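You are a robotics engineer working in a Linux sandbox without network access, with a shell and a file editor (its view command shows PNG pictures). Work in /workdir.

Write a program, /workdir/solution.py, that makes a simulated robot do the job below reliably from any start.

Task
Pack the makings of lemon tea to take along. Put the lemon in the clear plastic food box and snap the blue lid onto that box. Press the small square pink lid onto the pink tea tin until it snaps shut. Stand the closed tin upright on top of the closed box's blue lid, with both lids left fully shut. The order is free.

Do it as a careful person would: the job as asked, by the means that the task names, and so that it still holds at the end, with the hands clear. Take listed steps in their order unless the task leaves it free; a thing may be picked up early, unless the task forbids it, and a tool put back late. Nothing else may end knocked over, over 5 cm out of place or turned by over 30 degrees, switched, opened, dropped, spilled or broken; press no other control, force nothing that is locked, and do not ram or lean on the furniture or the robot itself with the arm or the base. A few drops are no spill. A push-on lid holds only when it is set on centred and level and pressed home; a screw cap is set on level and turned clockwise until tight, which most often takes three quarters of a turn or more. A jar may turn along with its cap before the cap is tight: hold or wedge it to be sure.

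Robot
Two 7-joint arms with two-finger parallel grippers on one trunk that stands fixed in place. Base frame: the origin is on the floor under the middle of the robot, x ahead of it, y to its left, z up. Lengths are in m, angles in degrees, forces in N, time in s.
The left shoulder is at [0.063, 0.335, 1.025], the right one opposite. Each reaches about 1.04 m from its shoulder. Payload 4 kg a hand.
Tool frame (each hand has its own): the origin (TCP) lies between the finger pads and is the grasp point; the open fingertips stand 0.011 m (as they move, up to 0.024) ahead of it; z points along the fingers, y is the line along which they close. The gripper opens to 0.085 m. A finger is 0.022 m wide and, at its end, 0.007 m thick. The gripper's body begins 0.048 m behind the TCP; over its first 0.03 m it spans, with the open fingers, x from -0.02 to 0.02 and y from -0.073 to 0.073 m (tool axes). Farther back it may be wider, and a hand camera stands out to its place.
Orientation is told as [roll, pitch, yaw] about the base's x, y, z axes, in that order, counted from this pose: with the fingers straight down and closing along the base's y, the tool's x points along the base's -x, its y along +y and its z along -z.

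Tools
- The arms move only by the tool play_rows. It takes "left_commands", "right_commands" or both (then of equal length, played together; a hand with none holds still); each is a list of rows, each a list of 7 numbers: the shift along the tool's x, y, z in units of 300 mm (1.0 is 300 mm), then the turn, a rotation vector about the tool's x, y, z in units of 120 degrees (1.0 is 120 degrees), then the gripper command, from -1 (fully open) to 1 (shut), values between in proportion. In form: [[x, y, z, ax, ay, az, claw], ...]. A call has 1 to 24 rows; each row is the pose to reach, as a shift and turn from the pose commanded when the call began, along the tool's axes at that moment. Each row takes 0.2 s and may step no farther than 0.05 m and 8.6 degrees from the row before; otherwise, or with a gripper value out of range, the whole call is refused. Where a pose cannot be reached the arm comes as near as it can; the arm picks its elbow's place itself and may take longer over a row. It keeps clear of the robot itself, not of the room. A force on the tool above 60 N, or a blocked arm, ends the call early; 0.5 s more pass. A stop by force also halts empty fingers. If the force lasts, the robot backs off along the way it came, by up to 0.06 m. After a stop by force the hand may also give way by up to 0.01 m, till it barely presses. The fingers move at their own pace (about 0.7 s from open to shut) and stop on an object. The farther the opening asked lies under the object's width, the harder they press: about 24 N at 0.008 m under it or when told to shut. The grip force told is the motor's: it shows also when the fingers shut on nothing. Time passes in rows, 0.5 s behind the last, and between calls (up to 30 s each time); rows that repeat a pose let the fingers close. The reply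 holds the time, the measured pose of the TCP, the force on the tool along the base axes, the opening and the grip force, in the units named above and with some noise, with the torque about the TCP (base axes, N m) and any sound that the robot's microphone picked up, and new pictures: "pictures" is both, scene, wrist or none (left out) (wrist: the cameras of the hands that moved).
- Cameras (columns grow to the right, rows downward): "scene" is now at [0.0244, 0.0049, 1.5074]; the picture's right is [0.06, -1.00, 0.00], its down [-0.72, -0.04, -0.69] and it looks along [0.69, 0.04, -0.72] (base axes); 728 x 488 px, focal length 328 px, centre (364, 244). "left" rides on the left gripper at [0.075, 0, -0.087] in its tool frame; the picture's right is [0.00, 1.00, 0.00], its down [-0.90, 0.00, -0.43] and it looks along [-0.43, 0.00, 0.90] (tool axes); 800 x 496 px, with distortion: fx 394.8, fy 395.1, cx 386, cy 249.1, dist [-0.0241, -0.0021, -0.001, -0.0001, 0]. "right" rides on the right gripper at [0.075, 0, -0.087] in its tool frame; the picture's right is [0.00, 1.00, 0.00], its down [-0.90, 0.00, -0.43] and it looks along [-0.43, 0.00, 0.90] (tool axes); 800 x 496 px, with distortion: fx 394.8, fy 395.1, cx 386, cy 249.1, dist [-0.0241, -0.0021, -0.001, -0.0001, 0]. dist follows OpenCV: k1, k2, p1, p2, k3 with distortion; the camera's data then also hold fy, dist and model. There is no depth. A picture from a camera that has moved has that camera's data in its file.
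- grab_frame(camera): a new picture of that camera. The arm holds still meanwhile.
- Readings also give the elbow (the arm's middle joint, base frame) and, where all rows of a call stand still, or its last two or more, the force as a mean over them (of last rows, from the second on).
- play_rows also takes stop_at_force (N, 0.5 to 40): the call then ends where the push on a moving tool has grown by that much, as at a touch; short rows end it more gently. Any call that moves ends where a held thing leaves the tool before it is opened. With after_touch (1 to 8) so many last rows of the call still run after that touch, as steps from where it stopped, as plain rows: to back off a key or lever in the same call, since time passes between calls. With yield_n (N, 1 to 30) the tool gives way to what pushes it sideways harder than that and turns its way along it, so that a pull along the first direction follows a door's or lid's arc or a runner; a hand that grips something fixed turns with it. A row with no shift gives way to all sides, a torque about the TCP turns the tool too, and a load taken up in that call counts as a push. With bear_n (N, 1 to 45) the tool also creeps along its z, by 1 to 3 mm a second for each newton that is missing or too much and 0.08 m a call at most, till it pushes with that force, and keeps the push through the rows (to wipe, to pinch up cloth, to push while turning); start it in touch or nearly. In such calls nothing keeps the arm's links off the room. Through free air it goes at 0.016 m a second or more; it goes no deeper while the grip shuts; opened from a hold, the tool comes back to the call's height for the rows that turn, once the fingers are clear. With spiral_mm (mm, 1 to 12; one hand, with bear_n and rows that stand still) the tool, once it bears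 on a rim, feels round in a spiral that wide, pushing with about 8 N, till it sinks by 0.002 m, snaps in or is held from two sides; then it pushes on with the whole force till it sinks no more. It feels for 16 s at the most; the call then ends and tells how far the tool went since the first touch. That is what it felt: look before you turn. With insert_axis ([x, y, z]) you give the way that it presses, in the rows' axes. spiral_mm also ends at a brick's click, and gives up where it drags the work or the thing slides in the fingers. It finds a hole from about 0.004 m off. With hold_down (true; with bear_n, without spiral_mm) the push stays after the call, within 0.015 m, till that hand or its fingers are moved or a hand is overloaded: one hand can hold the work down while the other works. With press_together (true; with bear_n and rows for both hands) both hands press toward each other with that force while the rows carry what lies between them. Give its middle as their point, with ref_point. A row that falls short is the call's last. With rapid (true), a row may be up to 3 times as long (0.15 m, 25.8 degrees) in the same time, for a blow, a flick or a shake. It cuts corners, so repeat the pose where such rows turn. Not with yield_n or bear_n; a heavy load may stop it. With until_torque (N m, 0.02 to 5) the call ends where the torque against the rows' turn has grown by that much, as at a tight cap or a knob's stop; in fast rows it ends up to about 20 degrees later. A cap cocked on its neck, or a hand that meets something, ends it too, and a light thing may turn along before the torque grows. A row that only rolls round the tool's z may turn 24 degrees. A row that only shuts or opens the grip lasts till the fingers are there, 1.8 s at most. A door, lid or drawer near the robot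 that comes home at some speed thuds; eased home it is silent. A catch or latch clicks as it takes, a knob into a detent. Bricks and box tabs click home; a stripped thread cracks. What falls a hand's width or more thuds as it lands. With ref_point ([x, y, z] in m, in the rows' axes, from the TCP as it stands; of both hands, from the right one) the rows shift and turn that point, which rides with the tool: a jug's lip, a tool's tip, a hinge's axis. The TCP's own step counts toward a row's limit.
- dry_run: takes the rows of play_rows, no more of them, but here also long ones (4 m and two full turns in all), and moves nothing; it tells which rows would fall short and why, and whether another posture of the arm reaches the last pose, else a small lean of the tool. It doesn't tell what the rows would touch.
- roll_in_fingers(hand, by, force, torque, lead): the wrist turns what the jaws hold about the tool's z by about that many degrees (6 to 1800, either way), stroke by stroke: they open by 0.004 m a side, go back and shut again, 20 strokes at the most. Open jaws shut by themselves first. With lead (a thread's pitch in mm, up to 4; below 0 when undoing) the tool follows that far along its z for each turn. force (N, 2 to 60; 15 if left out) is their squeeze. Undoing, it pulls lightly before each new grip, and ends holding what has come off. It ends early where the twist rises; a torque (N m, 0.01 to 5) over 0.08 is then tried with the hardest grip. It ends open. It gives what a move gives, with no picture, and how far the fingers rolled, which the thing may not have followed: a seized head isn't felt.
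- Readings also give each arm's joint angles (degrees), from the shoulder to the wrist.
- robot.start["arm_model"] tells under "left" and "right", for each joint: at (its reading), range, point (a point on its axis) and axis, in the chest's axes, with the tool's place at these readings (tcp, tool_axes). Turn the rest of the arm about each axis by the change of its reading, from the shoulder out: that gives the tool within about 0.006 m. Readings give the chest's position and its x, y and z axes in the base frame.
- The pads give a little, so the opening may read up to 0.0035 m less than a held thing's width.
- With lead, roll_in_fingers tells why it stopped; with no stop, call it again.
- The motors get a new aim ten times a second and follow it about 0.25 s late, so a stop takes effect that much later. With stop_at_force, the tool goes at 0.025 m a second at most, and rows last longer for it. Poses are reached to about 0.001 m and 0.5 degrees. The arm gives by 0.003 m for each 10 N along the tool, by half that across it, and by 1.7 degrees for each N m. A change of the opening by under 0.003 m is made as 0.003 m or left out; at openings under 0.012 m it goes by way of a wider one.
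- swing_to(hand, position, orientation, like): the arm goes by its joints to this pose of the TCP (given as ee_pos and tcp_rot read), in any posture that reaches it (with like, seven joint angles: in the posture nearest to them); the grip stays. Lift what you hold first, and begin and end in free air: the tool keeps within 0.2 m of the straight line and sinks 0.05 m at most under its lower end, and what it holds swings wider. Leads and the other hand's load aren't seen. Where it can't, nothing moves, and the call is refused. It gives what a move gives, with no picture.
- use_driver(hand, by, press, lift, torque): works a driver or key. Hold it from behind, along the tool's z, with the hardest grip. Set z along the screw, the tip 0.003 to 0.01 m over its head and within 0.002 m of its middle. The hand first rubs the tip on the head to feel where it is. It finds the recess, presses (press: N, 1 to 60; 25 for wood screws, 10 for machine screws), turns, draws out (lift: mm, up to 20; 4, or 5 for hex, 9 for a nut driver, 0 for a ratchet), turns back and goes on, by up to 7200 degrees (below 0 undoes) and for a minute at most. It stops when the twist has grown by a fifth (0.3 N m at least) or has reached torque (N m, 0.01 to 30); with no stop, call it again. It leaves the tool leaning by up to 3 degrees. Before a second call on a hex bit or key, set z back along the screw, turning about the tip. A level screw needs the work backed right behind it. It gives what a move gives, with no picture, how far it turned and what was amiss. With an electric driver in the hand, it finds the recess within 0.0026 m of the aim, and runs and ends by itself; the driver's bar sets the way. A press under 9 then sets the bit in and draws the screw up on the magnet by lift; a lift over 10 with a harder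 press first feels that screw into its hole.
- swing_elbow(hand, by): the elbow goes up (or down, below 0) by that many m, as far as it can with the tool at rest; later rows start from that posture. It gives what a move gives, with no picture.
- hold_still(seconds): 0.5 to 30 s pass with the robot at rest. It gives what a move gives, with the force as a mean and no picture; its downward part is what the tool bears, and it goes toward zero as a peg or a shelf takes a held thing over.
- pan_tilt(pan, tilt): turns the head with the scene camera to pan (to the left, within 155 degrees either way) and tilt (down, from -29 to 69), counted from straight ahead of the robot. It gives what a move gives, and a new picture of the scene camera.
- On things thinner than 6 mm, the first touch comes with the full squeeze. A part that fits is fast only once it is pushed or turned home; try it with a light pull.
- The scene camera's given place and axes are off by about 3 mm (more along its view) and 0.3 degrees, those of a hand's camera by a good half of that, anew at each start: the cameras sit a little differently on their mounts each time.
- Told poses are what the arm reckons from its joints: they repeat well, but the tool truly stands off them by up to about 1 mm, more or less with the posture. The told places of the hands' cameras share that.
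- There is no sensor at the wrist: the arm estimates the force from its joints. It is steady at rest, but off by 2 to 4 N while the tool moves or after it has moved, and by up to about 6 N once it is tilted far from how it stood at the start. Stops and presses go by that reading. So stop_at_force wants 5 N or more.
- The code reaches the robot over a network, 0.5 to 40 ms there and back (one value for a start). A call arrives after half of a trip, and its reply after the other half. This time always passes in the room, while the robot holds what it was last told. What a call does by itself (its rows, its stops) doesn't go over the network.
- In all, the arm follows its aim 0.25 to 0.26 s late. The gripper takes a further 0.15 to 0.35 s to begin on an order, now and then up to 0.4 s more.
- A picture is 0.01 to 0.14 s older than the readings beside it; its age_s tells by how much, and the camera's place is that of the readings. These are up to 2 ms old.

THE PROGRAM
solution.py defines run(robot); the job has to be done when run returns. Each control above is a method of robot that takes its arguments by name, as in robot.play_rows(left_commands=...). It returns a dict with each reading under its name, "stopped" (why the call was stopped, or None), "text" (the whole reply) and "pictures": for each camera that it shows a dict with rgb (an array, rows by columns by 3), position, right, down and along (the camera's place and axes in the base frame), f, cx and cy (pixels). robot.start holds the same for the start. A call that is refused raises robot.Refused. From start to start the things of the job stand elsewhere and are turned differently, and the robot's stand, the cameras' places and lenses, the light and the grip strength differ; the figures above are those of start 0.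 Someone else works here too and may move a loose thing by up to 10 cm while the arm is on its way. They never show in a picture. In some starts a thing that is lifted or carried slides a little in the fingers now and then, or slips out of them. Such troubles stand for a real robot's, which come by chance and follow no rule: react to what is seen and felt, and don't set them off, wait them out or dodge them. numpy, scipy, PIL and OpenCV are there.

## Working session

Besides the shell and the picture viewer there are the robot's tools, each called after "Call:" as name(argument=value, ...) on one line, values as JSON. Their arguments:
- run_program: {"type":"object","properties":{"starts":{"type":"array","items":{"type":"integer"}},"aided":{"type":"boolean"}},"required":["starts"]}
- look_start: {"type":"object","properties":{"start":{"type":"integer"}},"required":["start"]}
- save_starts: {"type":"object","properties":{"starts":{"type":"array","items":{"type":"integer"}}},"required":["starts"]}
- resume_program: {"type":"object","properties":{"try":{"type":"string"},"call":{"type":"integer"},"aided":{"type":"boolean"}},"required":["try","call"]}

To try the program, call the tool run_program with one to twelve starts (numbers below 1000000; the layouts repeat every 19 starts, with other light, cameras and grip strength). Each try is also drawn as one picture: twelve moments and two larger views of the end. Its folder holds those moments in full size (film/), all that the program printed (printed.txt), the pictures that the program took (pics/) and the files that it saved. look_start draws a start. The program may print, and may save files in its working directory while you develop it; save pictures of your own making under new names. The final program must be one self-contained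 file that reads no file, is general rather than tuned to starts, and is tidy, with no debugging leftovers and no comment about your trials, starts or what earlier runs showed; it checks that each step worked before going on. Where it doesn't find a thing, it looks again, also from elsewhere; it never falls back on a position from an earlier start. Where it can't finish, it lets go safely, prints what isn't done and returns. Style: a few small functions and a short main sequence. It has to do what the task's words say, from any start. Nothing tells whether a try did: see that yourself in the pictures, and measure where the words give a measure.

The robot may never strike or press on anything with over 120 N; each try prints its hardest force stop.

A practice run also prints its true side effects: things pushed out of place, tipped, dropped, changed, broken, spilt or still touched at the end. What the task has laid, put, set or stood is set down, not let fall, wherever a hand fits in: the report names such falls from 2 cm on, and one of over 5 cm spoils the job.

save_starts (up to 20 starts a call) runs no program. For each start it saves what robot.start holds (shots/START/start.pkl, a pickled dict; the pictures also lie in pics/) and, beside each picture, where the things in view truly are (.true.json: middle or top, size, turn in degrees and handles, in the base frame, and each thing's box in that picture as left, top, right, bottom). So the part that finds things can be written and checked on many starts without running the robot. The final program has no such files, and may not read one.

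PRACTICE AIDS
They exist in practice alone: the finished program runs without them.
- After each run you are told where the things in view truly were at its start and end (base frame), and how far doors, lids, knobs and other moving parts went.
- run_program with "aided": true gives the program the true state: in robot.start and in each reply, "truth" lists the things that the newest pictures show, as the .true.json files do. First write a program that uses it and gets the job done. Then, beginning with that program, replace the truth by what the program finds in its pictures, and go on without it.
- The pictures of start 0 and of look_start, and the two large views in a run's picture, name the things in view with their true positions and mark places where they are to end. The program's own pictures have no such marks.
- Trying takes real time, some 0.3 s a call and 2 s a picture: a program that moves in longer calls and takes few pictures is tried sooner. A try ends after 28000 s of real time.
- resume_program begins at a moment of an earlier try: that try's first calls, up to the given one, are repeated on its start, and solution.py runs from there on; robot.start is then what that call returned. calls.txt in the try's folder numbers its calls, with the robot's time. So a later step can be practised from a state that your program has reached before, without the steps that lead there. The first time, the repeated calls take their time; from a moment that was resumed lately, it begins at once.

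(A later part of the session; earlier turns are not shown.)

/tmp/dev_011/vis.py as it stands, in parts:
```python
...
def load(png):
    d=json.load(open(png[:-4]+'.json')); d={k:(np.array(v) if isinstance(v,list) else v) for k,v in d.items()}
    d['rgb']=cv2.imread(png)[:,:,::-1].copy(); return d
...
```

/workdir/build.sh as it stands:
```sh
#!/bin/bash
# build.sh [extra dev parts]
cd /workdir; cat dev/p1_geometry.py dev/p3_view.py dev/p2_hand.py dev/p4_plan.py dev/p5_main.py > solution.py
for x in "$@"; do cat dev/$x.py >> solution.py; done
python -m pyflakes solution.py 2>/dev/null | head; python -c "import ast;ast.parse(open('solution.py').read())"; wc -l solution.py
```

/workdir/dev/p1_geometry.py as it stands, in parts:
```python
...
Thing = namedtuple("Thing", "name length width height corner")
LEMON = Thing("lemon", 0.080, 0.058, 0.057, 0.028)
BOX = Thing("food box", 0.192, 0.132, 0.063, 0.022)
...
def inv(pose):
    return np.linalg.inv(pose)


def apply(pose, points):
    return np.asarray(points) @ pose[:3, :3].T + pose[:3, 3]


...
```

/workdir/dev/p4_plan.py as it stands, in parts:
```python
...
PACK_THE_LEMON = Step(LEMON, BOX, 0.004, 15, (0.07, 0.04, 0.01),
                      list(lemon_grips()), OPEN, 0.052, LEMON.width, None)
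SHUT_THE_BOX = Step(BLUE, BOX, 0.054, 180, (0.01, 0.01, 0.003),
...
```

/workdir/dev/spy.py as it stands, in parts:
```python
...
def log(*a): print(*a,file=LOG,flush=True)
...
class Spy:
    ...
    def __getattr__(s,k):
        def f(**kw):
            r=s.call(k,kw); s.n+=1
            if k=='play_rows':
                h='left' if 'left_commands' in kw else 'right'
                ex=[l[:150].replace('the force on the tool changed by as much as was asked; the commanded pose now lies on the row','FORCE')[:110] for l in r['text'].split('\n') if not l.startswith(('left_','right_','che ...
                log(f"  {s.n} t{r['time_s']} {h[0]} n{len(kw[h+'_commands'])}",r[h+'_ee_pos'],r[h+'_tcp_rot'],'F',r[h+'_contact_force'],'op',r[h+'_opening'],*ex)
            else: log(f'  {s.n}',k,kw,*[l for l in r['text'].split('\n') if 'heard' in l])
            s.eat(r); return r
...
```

View /workdir/pics/a.png

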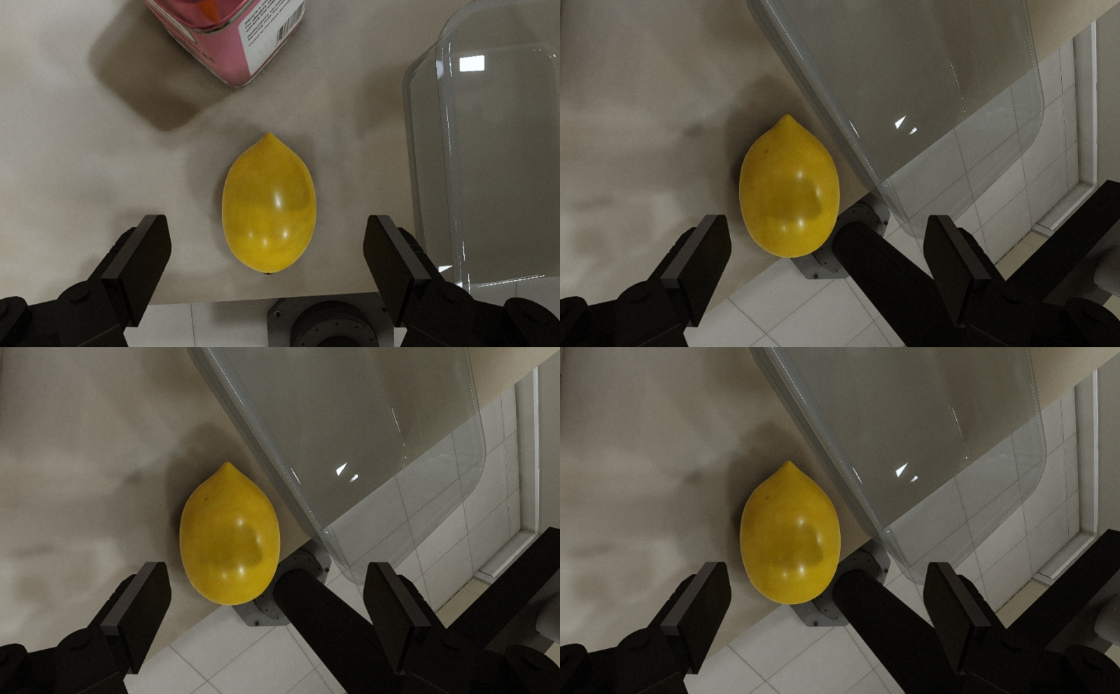

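```bash
cd /workdir && python - <<'EOF'
import glob,re
import numpy as np
from scipy.spatial.transform import Rotation as R
out=[]
for f in sorted(glob.glob('runs/01[1-6]*/log.txt')+glob.glob('runs/02*/log.txt')):
    seq=[]
    for l in open(f):
        m=re.match(r'  (\d+) t\S+ (.) n(\d+) \[(.*?)\] \[(.*?)\] F \[(.*?)\] op (\S+)(.*)',l)
        if m:
            if 0.05<float(m[7])<0.062: seq.append([float(m[7]),np.array(eval(m[4])),R.from_euler('xyz',eval(m[5]),degrees=True),lem,tilt]); cur=True
            else:
                if seq:
                    rel=[s[2].inv().apply(s[3]-s[1])*1000 for s in seq]
                    out.append((seq[0][0],f[5:-8],[s[0] for s in seq],rel[0].round(0).tolist(),(rel[-1]-rel[0]).round(0).tolist(),seq[0][4]))
                seq=[]
        m=re.match(r'\s+TRUE lemon (\[.*?\]) \S+ (\S+)',l)
        if m:
            lem=np.array(eval(m[1])); tilt=m[2]
            if seq: seq[-1][3]=lem; seq[-1][4]=tilt
out.sort()
print(len(out),np.percentile([o[0] for o in out],[0,5,25,50,75,100]))
for o in out[:8]+out[-2:]: print(o[1:])
print('slides')
for o in out:
    if np.linalg.norm(o[4])>2.5: print(o[1:])
EOF
```

```text
79 [0.052   0.05399 0.05475 0.0552  0.05555 0.056  ]
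('021_start162', [0.052], [-43.0, -15.0, -27.0], [0.0, 0.0, 0.0], '5')
('021_start163', [0.0524], [75.0, 35.0, -3.0], [0.0, 0.0, 0.0], '0')
('021_start170', [0.0533, 0.0529], [-5.0, 2.0, -8.0], [58.0, 18.0, -75.0], '43')
('014_start55', [0.0539, 0.0539, 0.0539, 0.0533], [-5.0, -0.0, -8.0], [0.0, -1.0, 7.0], '0')
('013_start49', [0.054, 0.0536, 0.0536, 0.0536], [6.0, -1.0, -6.0], [2.0, 1.0, 4.0], '1')
('021_start168', [0.054, 0.0536, 0.0536, 0.0536, 0.0536], [4.0, -1.0, -8.0], [-3.0, -0.0, 8.0], '64')
('012_start38', [0.0543, 0.0543, 0.0543, 0.054], [6.0, 1.0, -5.0], [-0.0, 0.0, 3.0], '1')
('020_start112', [0.0543, 0.0543, 0.0543, 0.0537], [-4.0, -1.0, -8.0], [-1.0, -0.0, 4.0], '0')
('021_start164', [0.0557, 0.0557, 0.0557, 0.0557, 0.0557], [-3.0, 0.0, -8.0], [-1.0, 0.0, 3.0], '0')
('012_start39', [0.056, 0.0557, 0.0557, 0.0557], [-4.0, -0.0, -9.0], [-1.0, -1.0, 1.0], '0')
slides
('021_start170', [0.0533, 0.0529], [-5.0, 2.0, -8.0], [58.0, 18.0, -75.0], '43')
('014_start55', [0.0539, 0.0539, 0.0539, 0.0533], [-5.0, -0.0, -8.0], [0.0, -1.0, 7.0], '0')
('013_start49', [0.054, 0.0536, 0.0536, 0.0536], [6.0, -1.0, -6.0], [2.0, 1.0, 4.0], '1')
('021_start168', [0.054, 0.0536, 0.0536, 0.0536, 0.0536], [4.0, -1.0, -8.0], [-3.0, -0.0, 8.0], '64')
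('012_start38', [0.0543, 0.0543, 0.0543, 0.054], [6.0, 1.0, -5.0], [-0.0, 0.0, 3.0], '1')
('020_start112', [0.0543, 0.0543, 0.0543, 0.0537], [-4.0, -1.0, -8.0], [-1.0, -0.0, 4.0], '0')
('011_start17', [0.0544, 0.0544, 0.0544, 0.0536], [-5.0, -1.0, -8.0], [0.0, -1.0, 7.0], '0')
('014_start60', [0.0544, 0.0544, 0.0544, 0.054], [8.0, -0.0, -8.0], [0.0, 1.0, 4.0], '0')
('020_start114', [0.0544, 0.0544, 0.0544, 0.0536], [4.0, 0.0, -5.0], [-0.0, 1.0, 6.0], '0')
('011_start22', [0.0545, 0.0545, 0.0545, 0.054], [4.0, 1.0, -6.0], [0.0, -0.0, 3.0], '0')
('021_start163', [0.0545, 0.0536, 0.0536, 0.0536], [6.0, -1.0, -6.0], [-1.0, -0.0, 3.0], '0')
('011_start5', [0.0547, 0.0544, 0.0544, 0.0541], [-4.0, -1.0, -7.0], [2.0, 0.0, 5.0], '1')
('014_start62', [0.0547, 0.0547, 0.0547, 0.054], [-5.0, -0.0, -8.0], [0.0, 0.0, 3.0], '0')
('021_start171', [0.0547, 0.0547, 0.0547, 0.0547, 0.0536], [5.0, 0.0, -5.0], [-1.0, 1.0, 7.0], '1')
('014_start57', [0.0548, 0.0545, 0.054, 0.0536], [5.0, -0.0, -5.0], [-3.0, 0.0, 5.0], '1')
('012_start36', [0.0549, 0.0549, 0.0549, 0.0541], [-5.0, 0.0, -7.0], [0.0, -1.0, 4.0], '1')
('013_start43', [0.0549, 0.0549, 0.0549, 0.054], [-6.0, -1.0, -7.0], [-1.0, 0.0, 6.0], '1')
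('014_start36', [0.0549, 0.0541, 0.0541, 0.0536], [-3.0, 0.0, -11.0], [2.0, -1.0, 10.0], '0')
('013_start51', [0.0551, 0.0549, 0.0549, 0.0543], [5.0, 0.0, -5.0], [1.0, -1.0, 3.0], '0')
('021_start166', [0.0551, 0.0522], [6.0, 0.0, -6.0], [24.0, 2.0, -82.0], '0')
('021_start170', [0.0551, 0.0526], [-5.0, -0.0, -6.0], [136.0, -57.0, -70.0], '1')
('021_start167', [0.0553, 0.0525], [-4.0, -0.0, -9.0], [43.0, -26.0, -73.0], '0')
('012_start35', [0.0556, 0.0556, 0.0556, 0.0552], [3.0, 1.0, -5.0], [0.0, -0.0, 3.0], '0')
('012_start8', [0.0556, 0.0552, 0.0548, 0.0548], [-4.0, 0.0, -7.0], [1.0, -0.0, -3.0], '0')
('021_start168', [0.0556, 0.0524], [3.0, 0.0, -4.0], [186.0, -177.0, -38.0], '0')
('020_start118', [0.0557, 0.0557, 0.0557, 0.0557], [-4.0, -0.0, -8.0], [2.0, -0.0, -2.0], '2')
('021_start164', [0.0557, 0.0557, 0.0557, 0.0557, 0.0557], [-3.0, 0.0, -8.0], [-1.0, 0.0, 3.0], '0')
```

```bash
cd /workdir && grep -rE "op 0\.05[0-9]* [0-9]" runs/00*/printed.txt runs/00*/log.txt 2>/dev/null | sed 's/\(runs[^:]*\):.*\(op 0.05[0-9]* [0-9.]*\).*/\1 \2/' | head -30; for d in runs/00[4-9]_start*/; do echo -n "$d "; grep -ohE "0\.05[0-4]\b" $d/solution.py | sort | uniq | tr '\n' ' '; grep -ohE "op 0\.05[0-9]*" $d/log.txt $d/printed.txt 2>/dev/null | head -2 | tr '\n' ' '; echo; done | head -24
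```

```text
runs/004_start1/ 
runs/005_start1/ 
runs/006_start0/ 
runs/006_start2/ 
runs/007_start0/ op 0.0532 op 0.0528 
runs/007_start2/ op 0.0532 op 0.0532 
runs/008_start1/ op 0.0514 op 0.0511 
runs/008_start10/ op 0.0533 op 0.0528 
runs/008_start11/ op 0.0536 op 0.0536 
runs/008_start12/ 
runs/008_start2/ op 0.0532 op 0.0525 
runs/008_start3/ 
runs/008_start4/ 
runs/008_start5/ op 0.0537 op 0.0527 
runs/008_start6/ op 0.0504 
runs/008_start7/ op 0.0515 op 0.0512 
runs/008_start8/ 
runs/008_start9/ 
runs/009_start12/ 0.052 op 0.0552 op 0.0552 
runs/009_start13/ 0.052 op 0.0552 op 0.0552 
runs/009_start14/ 0.052 op 0.0552 op 0.0552 
runs/009_start15/ 0.052 op 0.0551 op 0.0551 
runs/009_start16/ 0.052 op 0.0547 op 0.0547 
runs/009_start17/ 0.052 op 0.0548 op 0.0544 
```

```bash
cd /workdir && cat > dev/x_grip.py <<'EOF'


def run(robot):
    for a in (0.056,0.085,0.054,0.085,0.052,0.085,0.0505,0.085,0.049):
        r=robot.play_rows(left_commands=[[0,0,0,0,0,0,1-2*a/0.085]])
        if a<0.08: print(a,r['left_opening'],r['left_gripper_force'],[l for l in r['text'].split('\n') if 'heard' in l])
EOF
./build.sh x_grip; for s in 112 118 114; do grep -m1 -B3 "op 0.05" runs/020_start$s/log.txt | grep " n[0-9]" | cut -c1-110; done; grep -m1 "op 0.05" runs/008_start[167]/log.txt | cut -c1-130
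```

```text
917 solution.py
  45 t98.7 l n13 [0.7858, 0.453, 0.7941] [-12.2, 7.7, 126.7] F [1.1, -2.0, -0.3] op 0.0851
  46 t100.7 l n1 [0.7858, 0.4525, 0.7947] [-12.3, 7.8, 126.7] F [0.8, -1.0, 0.9] op 0.0543
  46 t98.1 l n12 [0.8546, 0.2708, 0.7936] [-0.1, 29.9, -149.9] F [-0.1, -1.6, 4.6] op 0.0851
  47 t99.4 l n1 [0.8547, 0.2711, 0.7944] [-0.1, 29.9, -149.9] F [-0.7, -1.7, 4.8] op 0.0557
  47 t99.3 l n12 [0.7769, 0.5304, 0.7934] [12.1, 7.7, -140.1] F [2.0, 1.2, -1.0] op 0.0852
  48 t101.1 l n1 [0.7769, 0.5305, 0.7938] [12.1, 7.7, -140.1] F [1.6, 1.0, -0.5] op 0.0544
runs/008_start1/log.txt:  18 t39.5 l n1 [0.8229, 0.489, 0.7946] [8.4, 19.8, -117.1] F [-2.9, 1.6, 1.8] op 0.0514 [-16, 69, -28, 42
runs/008_start6/log.txt:  18 t37.5 l n1 [0.6322, 0.3987, 0.7947] [8.1, 7.8, 163.3] F [-0.5, 0.8, 3.4] op 0.0504 [-35, 58, -45, 79,
runs/008_start7/log.txt:  18 t38.7 l n1 [0.811, 0.3483, 0.795] [8.2, 14.8, -102.9] F [-0.2, -1.7, 4.5] op 0.0515 [4, 68, 2, 38, 11
```

Call:
resume_program(try="020_start112", call=45)

```text
start 112: the program ran to its end; ended at 113 s after 9 calls; force stops 0; side effects: lemon is still touched; picture: runs/022_start112/film.png
truly, at the start (base frame, m): lemon middle [0.791, 0.45, 0.788], turned 134.0 degrees; food box top [0.657, -0.023, 0.764], turned -178.0 degrees; food box middle [0.657, -0.023, 0.791], turned -178.0 degrees; tea tin middle [0.653, 0.111, 0.816], turned 85.0 degrees; lid middle [0.72, -0.3, 0.768], turned -90.0 degrees
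truly, at the end (base frame, m): lemon middle [0.791, 0.45, 0.789], turned 134.0 degrees; food box top [0.657, -0.023, 0.764], turned -178.0 degrees; food box middle [0.657, -0.023, 0.791], turned -178.0 degrees; tea tin middle [0.654, 0.11, 0.816], turned 86.0 degrees; lid middle [0.72, -0.3, 0.768], turned -90.0 degrees; spoon middle [0.94, 0.67, 0.769], turned -2.0 degrees; tumbler middle [1.045, 0.61, 0.806], turned -90.0 degrees; flowered plate middle [1.081, 0.353, 0.771], turned -90.0 degrees; baked chicken thigh middle [1.086, 0.288, 0.797]; lid middle [0.654, 0.11, 0.867], turned -94.0 degrees; pink serving spoon middle [1.077, 0.174, 0.816], turned 90.0 degrees; tumbler middle [1.16, 0.62, 0.806], turned -90.0 degrees; baked chicken thigh middle [1.0, 0.104, 0.776]; napkin middle [0.981, 0.82, 0.762], its own corners [[0.874, 0.916, 0.761], [0.875, 0.909, 0.762], [0.882, 0.912, 0.763], [0.885, 0.915, 0.764]], 26% lying open
0.056 0.0563 0.1 []
0.054 0.0548 5.2 []
0.052 0.0543 6.9 []
0.0505 0.0537 14.2 []
0.049 0.0532 19.8 []
```

Call:
resume_program(try="020_start118", call=46)

```text
start 118: the program ran to its end; ended at 111 s after 9 calls; force stops 0; side effects: lemon is still touched; picture: runs/023_start118/film.png
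truly, at the start (base frame, m): lemon middle [0.86, 0.276, 0.788], turned -147.0 degrees; food box top [0.729, -0.084, 0.764], turned 17.0 degrees; food box middle [0.729, -0.084, 0.791], turned 17.0 degrees; tea tin middle [0.677, 0.104, 0.816], turned -100.0 degrees; lid middle [0.77, -0.3, 0.768], turned -90.0 degrees; lid middle [0.75, 0.3, 0.769], turned -90.0 degrees
truly, at the end (base frame, m): lemon middle [0.861, 0.275, 0.788], turned -148.0 degrees; food box top [0.729, -0.084, 0.764], turned 17.0 degrees; food box middle [0.729, -0.084, 0.791], turned 17.0 degrees; tea tin middle [0.678, 0.102, 0.816], turned -101.0 degrees; lid middle [0.77, -0.3, 0.768], turned -90.0 degrees; lid middle [0.678, 0.102, 0.867], turned -101.0 degrees; baked chicken thigh middle [1.05, 0.104, 0.776]; baked chicken thigh middle [1.136, 0.288, 0.797]; pink serving spoon middle [1.127, 0.174, 0.816], turned 90.0 degrees; flowered plate middle [1.131, 0.353, 0.771], turned -90.0 degrees; spinach clump middle [1.101, 0.064, 0.773]; baked chicken thigh middle [1.168, 0.079, 0.776]; foil-lined baking pan middle [1.152, 0.048, 0.788], turned 170.0 degrees; baked chicken thigh middle [1.103, -0.009, 0.775]; tumbler middle [1.095, 0.61, 0.806], turned -90.0 degrees; spoon middle [0.99, 0.67, 0.769], turned -2.0 degrees
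0.056 0.0573 1.6 []
0.054 0.0563 5.8 []
0.052 0.0557 8.2 []
0.0505 0.0552 11.5 []
0.049 0.0547 14.2 []
```

```bash
cd /workdir && cat > /tmp/e.py <<'EOF'
from dev.ed import *
sub(G,'Thing("lemon", 0.080, 0.058, 0.057, 0.028)','Thing("lemon", 0.080, 0.057, 0.057, 0.028)')
sub(P,'OPEN, 0.052, LEMON.width','OPEN, 0.0505, LEMON.width')
EOF
PYTHONPATH=. python /tmp/e.py && ./build.sh
```

```text
911 solution.py
```

Call:
run_program(starts=[200,201,202,203,204,205,206,207,208,209,210,211])

```text
start 200: the program ran to its end; ended at 265 s after 129 calls; force stops 0; side effects: none; picture: runs/024_start200/film.png
truly, at the start (base frame, m): lemon middle [0.79, 0.406, 0.788], turned -164.0 degrees; food box middle [0.821, -0.04, 0.791], turned -87.0 degrees; tea tin middle [0.784, 0.131, 0.816], turned 13.0 degrees; lid middle [0.77, -0.3, 0.768], turned -90.0 degrees
truly, at the end (base frame, m): food box middle [0.822, -0.039, 0.791], turned -87.0 degrees; tea tin middle [0.819, -0.039, 0.882], turned -27.0 degrees; lid middle [0.822, -0.039, 0.821], turned -87.0 degrees
Setback: the pink lid slipped out of the fingers
Done: the tin is shut
Done: the lemon is in the box
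Done: the box is shut
Done: the tin stands on the box

start 201: the program ran to its end; ended at 223 s after 117 calls; force stops 0; side effects: none; picture: runs/024_start201/film.png
truly, at the start (base frame, m): lemon middle [0.804, 0.531, 0.788], turned -65.0 degrees; food box top [0.677, 0.043, 0.764], turned -94.0 degrees; food box middle [0.677, 0.043, 0.791], turned -94.0 degrees; tea tin middle [0.715, 0.222, 0.816], turned 96.0 degrees; lid middle [0.72, -0.25, 0.768], turned -90.0 degrees
truly, at the end (base frame, m): food box middle [0.678, 0.044, 0.791], turned -93.0 degrees; tea tin middle [0.679, 0.043, 0.882], turned 72.0 degrees; lid middle [0.678, 0.044, 0.821], turned -93.0 degrees
Done: the tin is shut
Done: the lemon is in the box
Done: the box is shut
Done: the tin stands on the box

start 202: the program ran to its end; ended at 250 s after 128 calls; force stops 0; side effects: none; picture: runs/024_start202/film.png
truly, at the start (base frame, m): lemon middle [0.808, 0.132, 0.788], turned -157.0 degrees; food box top [0.728, -0.115, 0.764], turned -69.0 degrees; food box middle [0.728, -0.115, 0.791], turned -69.0 degrees; tea tin middle [0.616, 0.067, 0.816], turned -48.0 degrees; lid middle [0.72, -0.35, 0.768], turned -90.0 degrees; lid middle [0.7, 0.25, 0.769], turned -90.0 degrees
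truly, at the end (base frame, m): food box middle [0.728, -0.115, 0.791], turned -68.0 degrees; tea tin middle [0.73, -0.116, 0.882], turned -69.0 degrees; lid middle [0.728, -0.115, 0.821], turned -68.0 degrees
Setback: the pink lid slipped out of the fingers
Done: the tin is shut
Done: the lemon is in the box
Done: the box is shut
Done: the tin stands on the box

start 203: the program ran to its end; ended at 226 s after 113 calls; force stops 0; side effects: none; picture: runs/024_start203/film.png
truly, at the start (base frame, m): lemon middle [0.759, 0.445, 0.788], turned -88.0 degrees; food box top [0.675, -0.117, 0.764], turned 19.0 degrees; food box middle [0.675, -0.117, 0.791], turned 19.0 degrees; tea tin middle [0.707, 0.068, 0.816], turned -72.0 degrees; lid middle [0.72, -0.35, 0.768], turned -90.0 degrees; lid middle [0.7, 0.25, 0.769], turned -90.0 degrees
truly, at the end (base frame, m): food box middle [0.677, -0.115, 0.791], turned 19.0 degrees; tea tin middle [0.677, -0.116, 0.882], turned -70.0 degrees; lid middle [0.677, -0.115, 0.821], turned 19.0 degrees
Done: the tin is shut
Done: the lemon is in the box
Done: the box is shut
Done: the tin stands on the box

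start 204: the program ran to its end; ended at 233 s after 113 calls; force stops 0; side effects: none; picture: runs/024_start204/film.png
truly, at the start (base frame, m): lemon middle [0.786, 0.355, 0.788], turned -82.0 degrees; food box top [0.686, -0.02, 0.764], turned 39.0 degrees; food box middle [0.686, -0.02, 0.791], turned 39.0 degrees; tea tin middle [0.649, 0.194, 0.816], turned -101.0 degrees; lid middle [0.67, -0.3, 0.768], turned -90.0 degrees
truly, at the end (base frame, m): food box middle [0.688, -0.02, 0.791], turned 39.0 degrees; tea tin middle [0.688, -0.02, 0.882], turned -126.0 degrees; lid middle [0.688, -0.02, 0.821], turned -141.0 degrees
Done: the tin is shut
Done: the lemon is in the box
Done: the box is shut
Done: the tin stands on the box

start 205: the program ran to its end; ended at 221 s after 115 calls; force stops 0; side effects: none; picture: runs/024_start205/film.png
truly, at the start (base frame, m): lemon middle [0.793, 0.36, 0.788], turned -178.0 degrees; food box top [0.718, -0.074, 0.764], turned 98.0 degrees; food box middle [0.718, -0.074, 0.791], turned 98.0 degrees; tea tin middle [0.818, 0.176, 0.816], turned -88.0 degrees; lid middle [0.72, -0.35, 0.768], turned -90.0 degrees
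truly, at the end (base frame, m): food box middle [0.721, -0.073, 0.791], turned 98.0 degrees; tea tin middle [0.721, -0.071, 0.882], turned -127.0 degrees; lid middle [0.721, -0.073, 0.821], turned -82.0 degrees
Done: the tin is shut
Done: the lemon is in the box
Done: the box is shut
Done: the tin stands on the box

start 206: the program ran to its end; ended at 222 s after 114 calls; force stops 0; side effects: none; picture: runs/024_start206/film.png
truly, at the start (base frame, m): lemon middle [0.85, 0.239, 0.788], turned -59.0 degrees; food box top [0.787, -0.112, 0.764], turned -141.0 degrees; food box middle [0.787, -0.112, 0.791], turned -141.0 degrees; tea tin middle [0.704, 0.069, 0.816], turned 116.0 degrees; lid middle [0.77, -0.35, 0.768], turned -90.0 degrees; lid middle [0.75, 0.25, 0.769], turned -90.0 degrees
truly, at the end (base frame, m): food box middle [0.789, -0.111, 0.791], turned -141.0 degrees; tea tin middle [0.788, -0.109, 0.882], turned 114.0 degrees; lid middle [0.789, -0.111, 0.821], turned -141.0 degrees
Done: the tin is shut
Done: the lemon is in the box
Done: the box is shut
Done: the tin stands on the box

start 207: the program ran to its end; ended at 224 s after 111 calls; force stops 0; side effects: none; picture: runs/024_start207/film.png
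truly, at the start (base frame, m): lemon middle [0.791, 0.45, 0.788], turned 134.0 degrees; food box top [0.657, -0.023, 0.764], turned -178.0 degrees; food box middle [0.657, -0.023, 0.791], turned -178.0 degrees; tea tin middle [0.653, 0.111, 0.816], turned 85.0 degrees; lid middle [0.72, -0.3, 0.768], turned -90.0 degrees
truly, at the end (base frame, m): food box middle [0.659, -0.02, 0.791], turned -178.0 degrees; tea tin middle [0.66, -0.02, 0.882], turned 62.0 degrees; lid middle [0.659, -0.02, 0.821], turned 2.0 degrees
Done: the tin is shut
Done: the lemon is in the box
Done: the box is shut
Done: the tin stands on the box

start 208: the program ran to its end; ended at 393 s after 155 calls; force stops 0; side effects: none; picture: runs/024_start208/film.png
truly, at the start (base frame, m): lemon middle [0.66, 0.448, 0.788], turned -97.0 degrees; food box top [0.658, 0.021, 0.764], turned 4.0 degrees; food box middle [0.658, 0.021, 0.791], turned 4.0 degrees; tea tin middle [0.774, 0.194, 0.816], turned -136.0 degrees; lid middle [0.72, -0.3, 0.768], turned -90.0 degrees; lid middle [0.7, 0.3, 0.769], turned -90.0 degrees
truly, at the end (base frame, m): lemon middle [0.644, 0.441, 0.788], turned -86.0 degrees; food box top [0.658, 0.021, 0.764], turned 4.0 degrees; food box middle [0.658, 0.021, 0.791], turned 4.0 degrees; tea tin middle [0.777, 0.195, 0.816], turned -136.0 degrees; lid middle [0.72, -0.3, 0.768], turned -90.0 degrees
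Setback: the left arm did not get where it was sent
Setback: the left arm did not get where it was sent
Setback: the left arm did not get where it was sent
Setback: the left arm did not get where it was sent
Setback: the left arm did not get where it was sent
Setback: the left arm did not get where it was sent
Setback: the left arm did not get where it was sent
Done: the tin is shut
Not done: the lemon is in the box
Not done: the box is shut
Not done: the tin stands on the box

start 209: the program ran to its end; ended at 157 s after 78 calls; force stops 0; side effects: lemon is still touched; picture: runs/024_start209/film.png
truly, at the start (base frame, m): lemon middle [0.775, 0.527, 0.788], turned 41.0 degrees; food box top [0.739, 0.035, 0.764], turned 136.0 degrees; food box middle [0.739, 0.035, 0.791], turned 136.0 degrees; tea tin middle [0.665, 0.242, 0.816], turned 57.0 degrees; lid middle [0.77, -0.25, 0.768], turned -90.0 degrees
truly, at the end (base frame, m): lemon middle [0.737, 0.079, 0.918], turned 24.0 degrees; food box top [0.739, 0.035, 0.764], turned 136.0 degrees; food box middle [0.739, 0.035, 0.791], turned 136.0 degrees; tea tin middle [0.668, 0.243, 0.816], turned 57.0 degrees; lid middle [0.77, -0.25, 0.768], turned -90.0 degrees; lid middle [0.668, 0.243, 0.867], turned -123.0 degrees; baked chicken thigh middle [1.05, 0.154, 0.776]; baked chicken thigh middle [1.103, 0.041, 0.775]; pink serving spoon middle [1.127, 0.224, 0.816], turned 90.0 degrees; foil-lined baking pan middle [1.152, 0.099, 0.788], turned 170.0 degrees; tongs middle [0.953, -0.276, 0.775], turned -88.0 degrees
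Setback: the left arm did not get where it was sent
Setback: the left arm did not get where it was sent
Setback: the left arm did not get where it was sent
Setback: the left arm did not get where it was sent
Setback: the left arm did not get where it was sent
Setback: the left arm did not get where it was sent
Setback: the left arm did not get where it was sent
Setback: the left arm did not get where it was sent
Setback: the left arm did not get where it was sent
Setback: the left arm did not get where it was sent
Setback: the left arm did not get where it was sent
Done: the tin is shut
Not done: the lemon is in the box
Not done: the box is shut
Not done: the tin stands on the box

start 210: the program ran to its end; ended at 227 s after 115 calls; force stops 0; side effects: none; picture: runs/024_start210/film.png
truly, at the start (base frame, m): lemon middle [0.825, 0.49, 0.788], turned -120.0 degrees; food box top [0.659, 0.016, 0.764], turned 30.0 degrees; food box middle [0.659, 0.016, 0.791], turned 30.0 degrees; tea tin middle [0.731, 0.216, 0.816], turned 148.0 degrees; lid middle [0.72, -0.25, 0.768], turned -90.0 degrees
truly, at the end (base frame, m): food box middle [0.661, 0.018, 0.791], turned 30.0 degrees; tea tin middle [0.662, 0.019, 0.882], turned 150.0 degrees; lid middle [0.661, 0.018, 0.821], turned -150.0 degrees
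Done: the tin is shut
Done: the lemon is in the box
Done: the box is shut
Done: the tin stands on the box

start 211: the program ran to its end; ended at 298 s after 143 calls; force stops 0; side effects: none; picture: runs/024_start211/film.png
truly, at the start (base frame, m): lemon middle [0.838, 0.41, 0.788], turned -2.0 degrees; food box top [0.707, -0.117, 0.764], turned 143.0 degrees; food box middle [0.707, -0.117, 0.791], turned 143.0 degrees; tea tin middle [0.86, 0.114, 0.816], turned 53.0 degrees; lid middle [0.77, -0.35, 0.768], turned -90.0 degrees
truly, at the end (base frame, m): lemon middle [0.697, -0.12, 0.792], turned -81.0 degrees; food box middle [0.709, -0.117, 0.791], turned 143.0 degrees; tea tin middle [0.709, -0.117, 0.882], turned 52.0 degrees; lid middle [0.709, -0.117, 0.821], turned -37.0 degrees
Setback: the blue lid slipped out of the fingers
Setback: the blue lid slipped out of the fingers
Done: the tin is shut
Done: the lemon is in the box
Done: the box is shut
Done: the tin stands on the box
```

```bash
cd /workdir && python - <<'EOF'
p='dev/spy.py'; s=open(p).read()
s=s.replace("'op',r[h+'_opening'],*ex)","'op',r[h+'_opening'],*ex,'J',np.round(r[h+'_joint angles']).astype(int).tolist())").replace("l[:150].replace","l[:400].replace").replace("[:110] for l","[:250] for l")
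open(p,'w').write(s)
EOF
./build.sh spy; python - <<'EOF'
import pickle
d=pickle.load(open('/workdir/shots/0/start.pkl','rb'))
print([k for k in d]); 
for s in ('left','right'): print(d['arm_model'][s])
EOF
```

```text
978 solution.py
['stopped', 'text', 'time_s', 'left_ee_pos', 'left_tcp_rot', 'left_contact_force', 'left_moment', 'left_opening', 'left_gripper_force', 'left_joint angles', 'left_elbow', 'right_ee_pos', 'right_tcp_rot', 'right_contact_force', 'right_moment', 'right_opening', 'right_gripper_force', 'right_joint angles', 'right_elbow', 'chest position', 'chest axes', 'head pan, tilt', 'pictures', 'arm_model']
{'at': [32.54, 24.13, 62.57, 82.62, -21.32, 86.04, -150.56], 'range': [[-175.0, 175.0], [-126.0, 126.0], [-175.0, 175.0], [2.0, 145.0], [-175.0, 175.0], [-117.0, 117.0], [-175.0, 175.0]], 'point': [[0.06, 0.33, -0.1284], [0.0629, 0.3345, 0.0], [0.1388, 0.2937, 0.192], [0.2141, 0.2422, 0.3817], [0.398, 0.3389, 0.3649], [0.4902, 0.3907, 0.3575], [0.4902, 0.3905, 0.1901]], 'axis': [[0.0, 0.0, -1.0], [0.5379, 0.843, 0.0], [0.3446, -0.2198, 0.9126], [-0.4351, 0.824, 0.3628], [0.8692, 0.4896, -0.0695], [-0.4908, 0.8713, 0.0002], [-0.0004, -0.0001, -1.0]], 'slides': [False, False, False, False, False, False, False], 'tcp': [0.4901, 0.3905, 0.048], 'tool_axes': [[-1.0, 0.0009, 0.0004], [0.0009, 1.0, -0.0001], [-0.0004, -0.0001, -1.0]]}
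{'at': [11.42, 24.09, -30.54, 80.6, 12.17, 78.56, 137.76], 'range': [[-175.0, 175.0], [-126.0, 126.0], [-175.0, 175.0], [2.0, 145.0], [-175.0, 175.0], [-117.0, 117.0], [-175.0, 175.0]], 'point': [[0.06, -0.33, -0.1284], [0.0611, -0.3353, 0.0], [0.1465, -0.3245, 0.1921], [0.2267, -0.3027, 0.3854], [0.3741, -0.1608, 0.3456], [0.4509, -0.0909, 0.3246], [0.4508, -0.0906, 0.1572]], 'axis': [[0.0, 0.0, 1.0], [-0.1979, 0.9802, 0.0], [-0.4001, -0.0808, -0.9129], [-0.6252, 0.7524, 0.2074], [-0.7265, -0.6581, 0.1977], [-0.6713, 0.7412, 0.0007], [0.0, -0.001, 1.0]], 'slides': [False, False, False, False, False, False, False], 'tcp': [0.4508, -0.0905, 0.0151], 'tool_axes': [[-1.0, 0.0013, 0.0], [0.0013, 1.0, 0.001], [0.0, 0.001, -1.0]]}
```

Call:
run_program(starts=[208,209], aided=true)

```text
start 208: the program ran to its end; ended at 392 s after 155 calls; force stops 0; side effects: none; picture: runs/025_start208/film.png
truly, at the start (base frame, m): lemon middle [0.66, 0.448, 0.788], turned -97.0 degrees; food box top [0.658, 0.021, 0.764], turned 4.0 degrees; food box middle [0.658, 0.021, 0.791], turned 4.0 degrees; tea tin middle [0.774, 0.194, 0.816], turned -136.0 degrees; lid middle [0.72, -0.3, 0.768], turned -90.0 degrees; lid middle [0.7, 0.3, 0.769], turned -90.0 degrees
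truly, at the end (base frame, m): lemon middle [0.64, 0.435, 0.788], turned -88.0 degrees; food box top [0.658, 0.021, 0.764], turned 4.0 degrees; food box middle [0.658, 0.021, 0.791], turned 4.0 degrees; tea tin middle [0.776, 0.195, 0.816], turned -135.0 degrees; lid middle [0.72, -0.3, 0.768], turned -90.0 degrees
Setback: the left arm did not get where it was sent
Setback: the left arm did not get where it was sent
Setback: the left arm did not get where it was sent
Setback: the left arm did not get where it was sent
Setback: the left arm did not get where it was sent
Setback: the left arm did not get where it was sent
Setback: the left arm did not get where it was sent
Done: the tin is shut
Not done: the lemon is in the box
Not done: the box is shut
Not done: the tin stands on the box

start 209: the program ran to its end; ended at 156 s after 78 calls; force stops 0; side effects: lemon is still touched; picture: runs/025_start209/film.png
truly, at the start (base frame, m): lemon middle [0.775, 0.527, 0.788], turned 41.0 degrees; food box top [0.739, 0.035, 0.764], turned 136.0 degrees; food box middle [0.739, 0.035, 0.791], turned 136.0 degrees; tea tin middle [0.665, 0.242, 0.816], turned 57.0 degrees; lid middle [0.77, -0.25, 0.768], turned -90.0 degrees
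truly, at the end (base frame, m): lemon middle [0.737, 0.08, 0.92], turned 22.0 degrees; food box top [0.739, 0.035, 0.764], turned 136.0 degrees; food box middle [0.739, 0.035, 0.791], turned 136.0 degrees; tea tin middle [0.667, 0.243, 0.816], turned 57.0 degrees; lid middle [0.77, -0.25, 0.768], turned -90.0 degrees; lid middle [0.667, 0.243, 0.867], turned -123.0 degrees; baked chicken thigh middle [1.05, 0.154, 0.776]; baked chicken thigh middle [1.103, 0.041, 0.775]; pink serving spoon middle [1.127, 0.224, 0.816], turned 90.0 degrees; foil-lined baking pan middle [1.152, 0.099, 0.788], turned 170.0 degrees; tongs middle [0.953, -0.276, 0.775], turned -88.0 degrees
Setback: the left arm did not get where it was sent
Setback: the left arm did not get where it was sent
Setback: the left arm did not get where it was sent
Setback: the left arm did not get where it was sent
Setback: the left arm did not get where it was sent
Setback: the left arm did not get where it was sent
Setback: the left arm did not get where it was sent
Setback: the left arm did not get where it was sent
Setback: the left arm did not get where it was sent
Setback: the left arm did not get where it was sent
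Setback: the left arm did not get where it was sent
Done: the tin is shut
Not done: the lemon is in the box
Not done: the box is shut
Not done: the tin stands on the box
```

View /workdir/runs/024_start209/film.png

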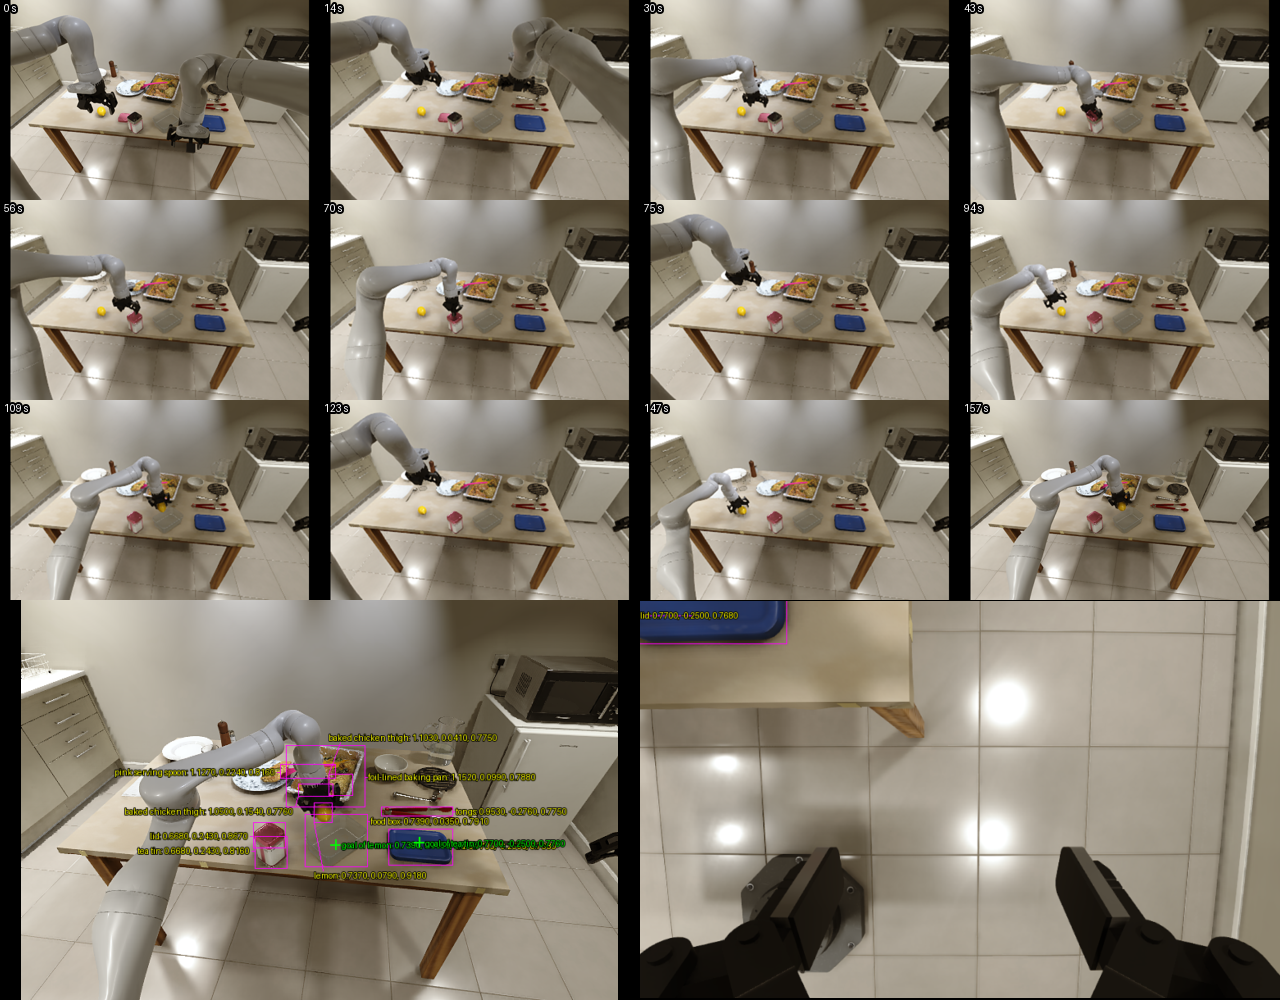

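```bash
cd /workdir && for s in 208 209; do grep -vE "grab_frame|TRUE" runs/025_start$s/log.txt | grep -m1 -B10 -A4 "SETBACK" | cut -c1-330; echo; done; grep -vE "grab_frame|TRUE" runs/025_start209/log.txt | tail -42 | head -22| cut -c1-330
```

```text
  43 t93.6 l n13 [0.6599, 0.4448, 0.8491] [-0.2, 8.0, -99.0] F [-0.1, -1.4, 0.8] op 0.0852 J [144, -65, 113, 69, 66, 82, -108]
   e [ 0.6 -0.1 -0.3] [ 0.03  0.2  -0.05] 
TRACK lemon True 0.85/1.00 [0.6589, 0.4447, 0.76] yaw 79.7 tilt 0.0 d [-0.5 -1.   0. ]
  45 t97.1 l n12 [0.6588, 0.4443, 0.7942] [-0.2, 8.0, -100.2] F [0.7, -0.4, 0.9] op 0.0848 J [144, -69, 115, 73, 69, 77, -110]
   e [ 0.1  0.4 -0.2] [0.04 0.19 0.18] 
  46 t99.4 l n1 [0.6589, 0.4442, 0.7949] [-0.2, 8.0, -100.2] F [0.3, -0.3, 1.1] op 0.0553 J [144, -69, 115, 73, 69, 77, -110]
   e [0.2 0.3 0.5] [0.03 0.17 0.15] 
LOOKOUT [ 0.   -0.03  0.  ] [0.75] (0.06s)
  47 t104.2 l n24 [0.6588, 0.0563, 0.8827] [0.0, 8.0, 130.1] F [-0.1, -1.1, -1.8] op 0.0553 left hand out of reach, approached as far as the arm can: row 21 (row 21: joint 1 at its end (1 is at the shoulder); short by 0.019 m and 6.0 degrees) J [175, -73, 94, 61, 74, 87, -6]
   e [ 0.1 61.9 -0.2] [ 0.  -0.  20.9] 
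SETBACK the left arm did not get where it was sent
  48 t108.9 l n21 [0.6607, 0.4442, 0.8243] [0.1, 8.1, -100.9] F [-1.0, -1.0, 0.0] op 0.0547 J [144, -68, 112, 71, 69, 80, -108]
   e [ 1.9 -0.  -0.6] [ 0.08 -0.12 -0.57] 
  49 t109.7 l n1 [0.6598, 0.4435, 0.817] [0.1, 8.2, -100.5] F [-0.1, -1.3, -0.8] op 0.0547 J [144, -68, 112, 72, 70, 80, -109]
   e [ 1.  -0.7  0.1] [ 0.18 -0.13 -0.17] 

   e [-0.3  0.6  0.1] [ 0.06 -0.05  0.04] 
  47 t99.5 l n1 [0.7776, 0.5329, 0.7949] [12.1, 7.9, -140.6] F [-0.5, -0.8, 4.4] op 0.0536 J [144, -74, 126, 44, 47, 66, -36]
   e [-0.4  0.5  0.6] [ 0.05 -0.04  0.04] 
LOOKOUT [0.   0.06 0.  ] [0.83333333] (0.05s)
  48 t103.6 l n15 [0.7401, 0.0973, 0.8829] [12.2, 7.8, -162.8] F [0.4, 0.4, -0.9] op 0.0533 J [174, -68, 111, 52, 61, 74, -58]
   e [ 0.   0.3 -0.1] [-0.09 -0.   -0.01] 
LOCATE food box [0.74, 0.0371, 0.76] yaw 136.4 tilt 0.0 0.47/0.58 (0.21s)
TRACK food box True 0.47/0.58 [0.74, 0.0371, 0.76] yaw 136.4 tilt 0.0 d [-1.3  1.3  0. ]
  50 t106.0 l n4 [0.7398, 0.0769, 0.8826] [12.1, 7.7, -162.5] F [-1.2, -0.3, 0.3] op 0.0533 left hand out of reach, approached as far as the arm can: row 2 (row 2: joint 1 at its end (1 is at the shoulder); short by 0.01 m and 0.0 degrees) J [175, -74, 96, 50, 76, 82, -62]
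   e [ 0.4 39.3 -0.4] [-0.02  0.12 -0.11] 
SETBACK the left arm did not get where it was sent
  51 t106.7 l n16 [0.7407, 0.0789, 0.8931] [12.1, 7.7, -162.1] F [0.1, -0.4, -1.4] op 0.0533 left hand out of reach, approached as far as the arm can: row 1 (row 1: joint 1 at its end (1 is at the shoulder); short by 0.03 m and 0.0 degrees) J [176, -74, 96, 49, 75, 82, -62]
   e [ -37.2 -453.6   68.1] [ -0.05   0.12 -21.46] 
SETBACK the left arm did not get where it was sent
  52 t107.5 l n16 [0.7416, 0.0818, 0.9034] [12.6, 7.8, -161.6] F [0.1, -0.7, 0.3] op 0.0533 left hand out of reach, approached as far as the arm can: row 1 (row 1: joint 1 at its end (1 is at the shoulder); short by 0.02 m and 0.0 degrees) J [175, -73, 95, 48, 75, 83, -62]

LOCATE closed tin [0.6693, 0.2439, 0.76] yaw 57.5 tilt 0.0 0.95/1.00 (0.30s)
LOCATE food box [0.7409, 0.0354, 0.76] yaw 135.9 tilt 0.0 0.80/1.00 (1.78s)
LOCATE blue lid [0.7723, -0.2505, 0.76] yaw 90.2 tilt 0.0 0.94/1.00 (1.04s)
LOCATE lemon [0.7892, 0.5269, 0.76] yaw 41.0 tilt 0.0 0.94/1.00 (0.52s)
CHOOSE_GRIP lemon left [0.7878, 0.5273, 0.7943] yaw 42.7 tilt 14.4 (0.08s)
  64 t135.4 r n17 [0.499, -0.551, 1.051] [0.3, 20.4, -179.9] F [0.5, 1.9, -0.8] op 0.0853 J [1, 16, 45, 95, -28, 61, 53]
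   e [-1. -1.  1.] [-0.28 -0.4  -0.  ] 
  65 t138.9 l n13 [0.7355, 0.513, 0.9295] [0.3, 12.1, -165.2] F [-0.8, -0.6, -0.2] op 0.0853 J [141, -69, 96, 52, 76, 88, -27]
   e [-0.2 -0.1 -0.5] [-0.26 -0.17 -0.06] 
LOCATE lemon [0.7883, 0.5266, 0.76] yaw 39.9 tilt 0.0 0.89/1.00 (0.12s)
IS_SEATED lemon False [0.3081, -0.3855, -0.004] yaw -96.0 tilt 0.0 (0.00s)
CHOOSE_GRIP lemon left [0.7869, 0.527, 0.7943] yaw 41.6 tilt 14.4 (0.07s)
  67 t141.6 l n7 [0.7876, 0.5265, 0.8498] [12.3, 7.9, -138.4] F [0.7, -0.5, 2.2] op 0.0853 J [144, -78, 97, 38, 74, 81, -42]
   e [ 0.7 -0.5  0.5] [-0.09 -0.18  0.02] 
TRACK lemon True 0.97/1.00 [0.7886, 0.5277, 0.76] yaw 41.4 tilt 0.0 d [0.3 1.1 0. ]
  69 t145.3 l n13 [0.7875, 0.5275, 0.7936] [12.2, 7.8, -137.0] F [-0.1, -0.3, 2.2] op 0.0853 J [143, -83, 97, 42, 77, 76, -46]
   e [ 0.3 -0.6 -0.7] [-0.08 -0.04 -0.08] 
  70 t146.7 l n1 [0.7873, 0.5276, 0.7948] [12.3, 7.8, -137.0] F [-1.2, -1.7, 3.4] op 0.0539 J [143, -83, 97, 42, 77, 76, -46]
   e [ 0.1 -0.4  0.6] [-0.14 -0.1  -0.08] 
LOOKOUT [0.   0.06 0.  ] [0.83333333] (0.05s)
  71 t150.4 l n15 [0.7393, 0.0963, 0.8824] [12.4, 7.9, -162.3] F [-0.1, -1.4, 0.0] op 0.0539 J [172, -74, 97, 53, 74, 80, -62]
   e [-0.2 -0.1 -0.3] [-0.25 -0.16  0.13] 
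```

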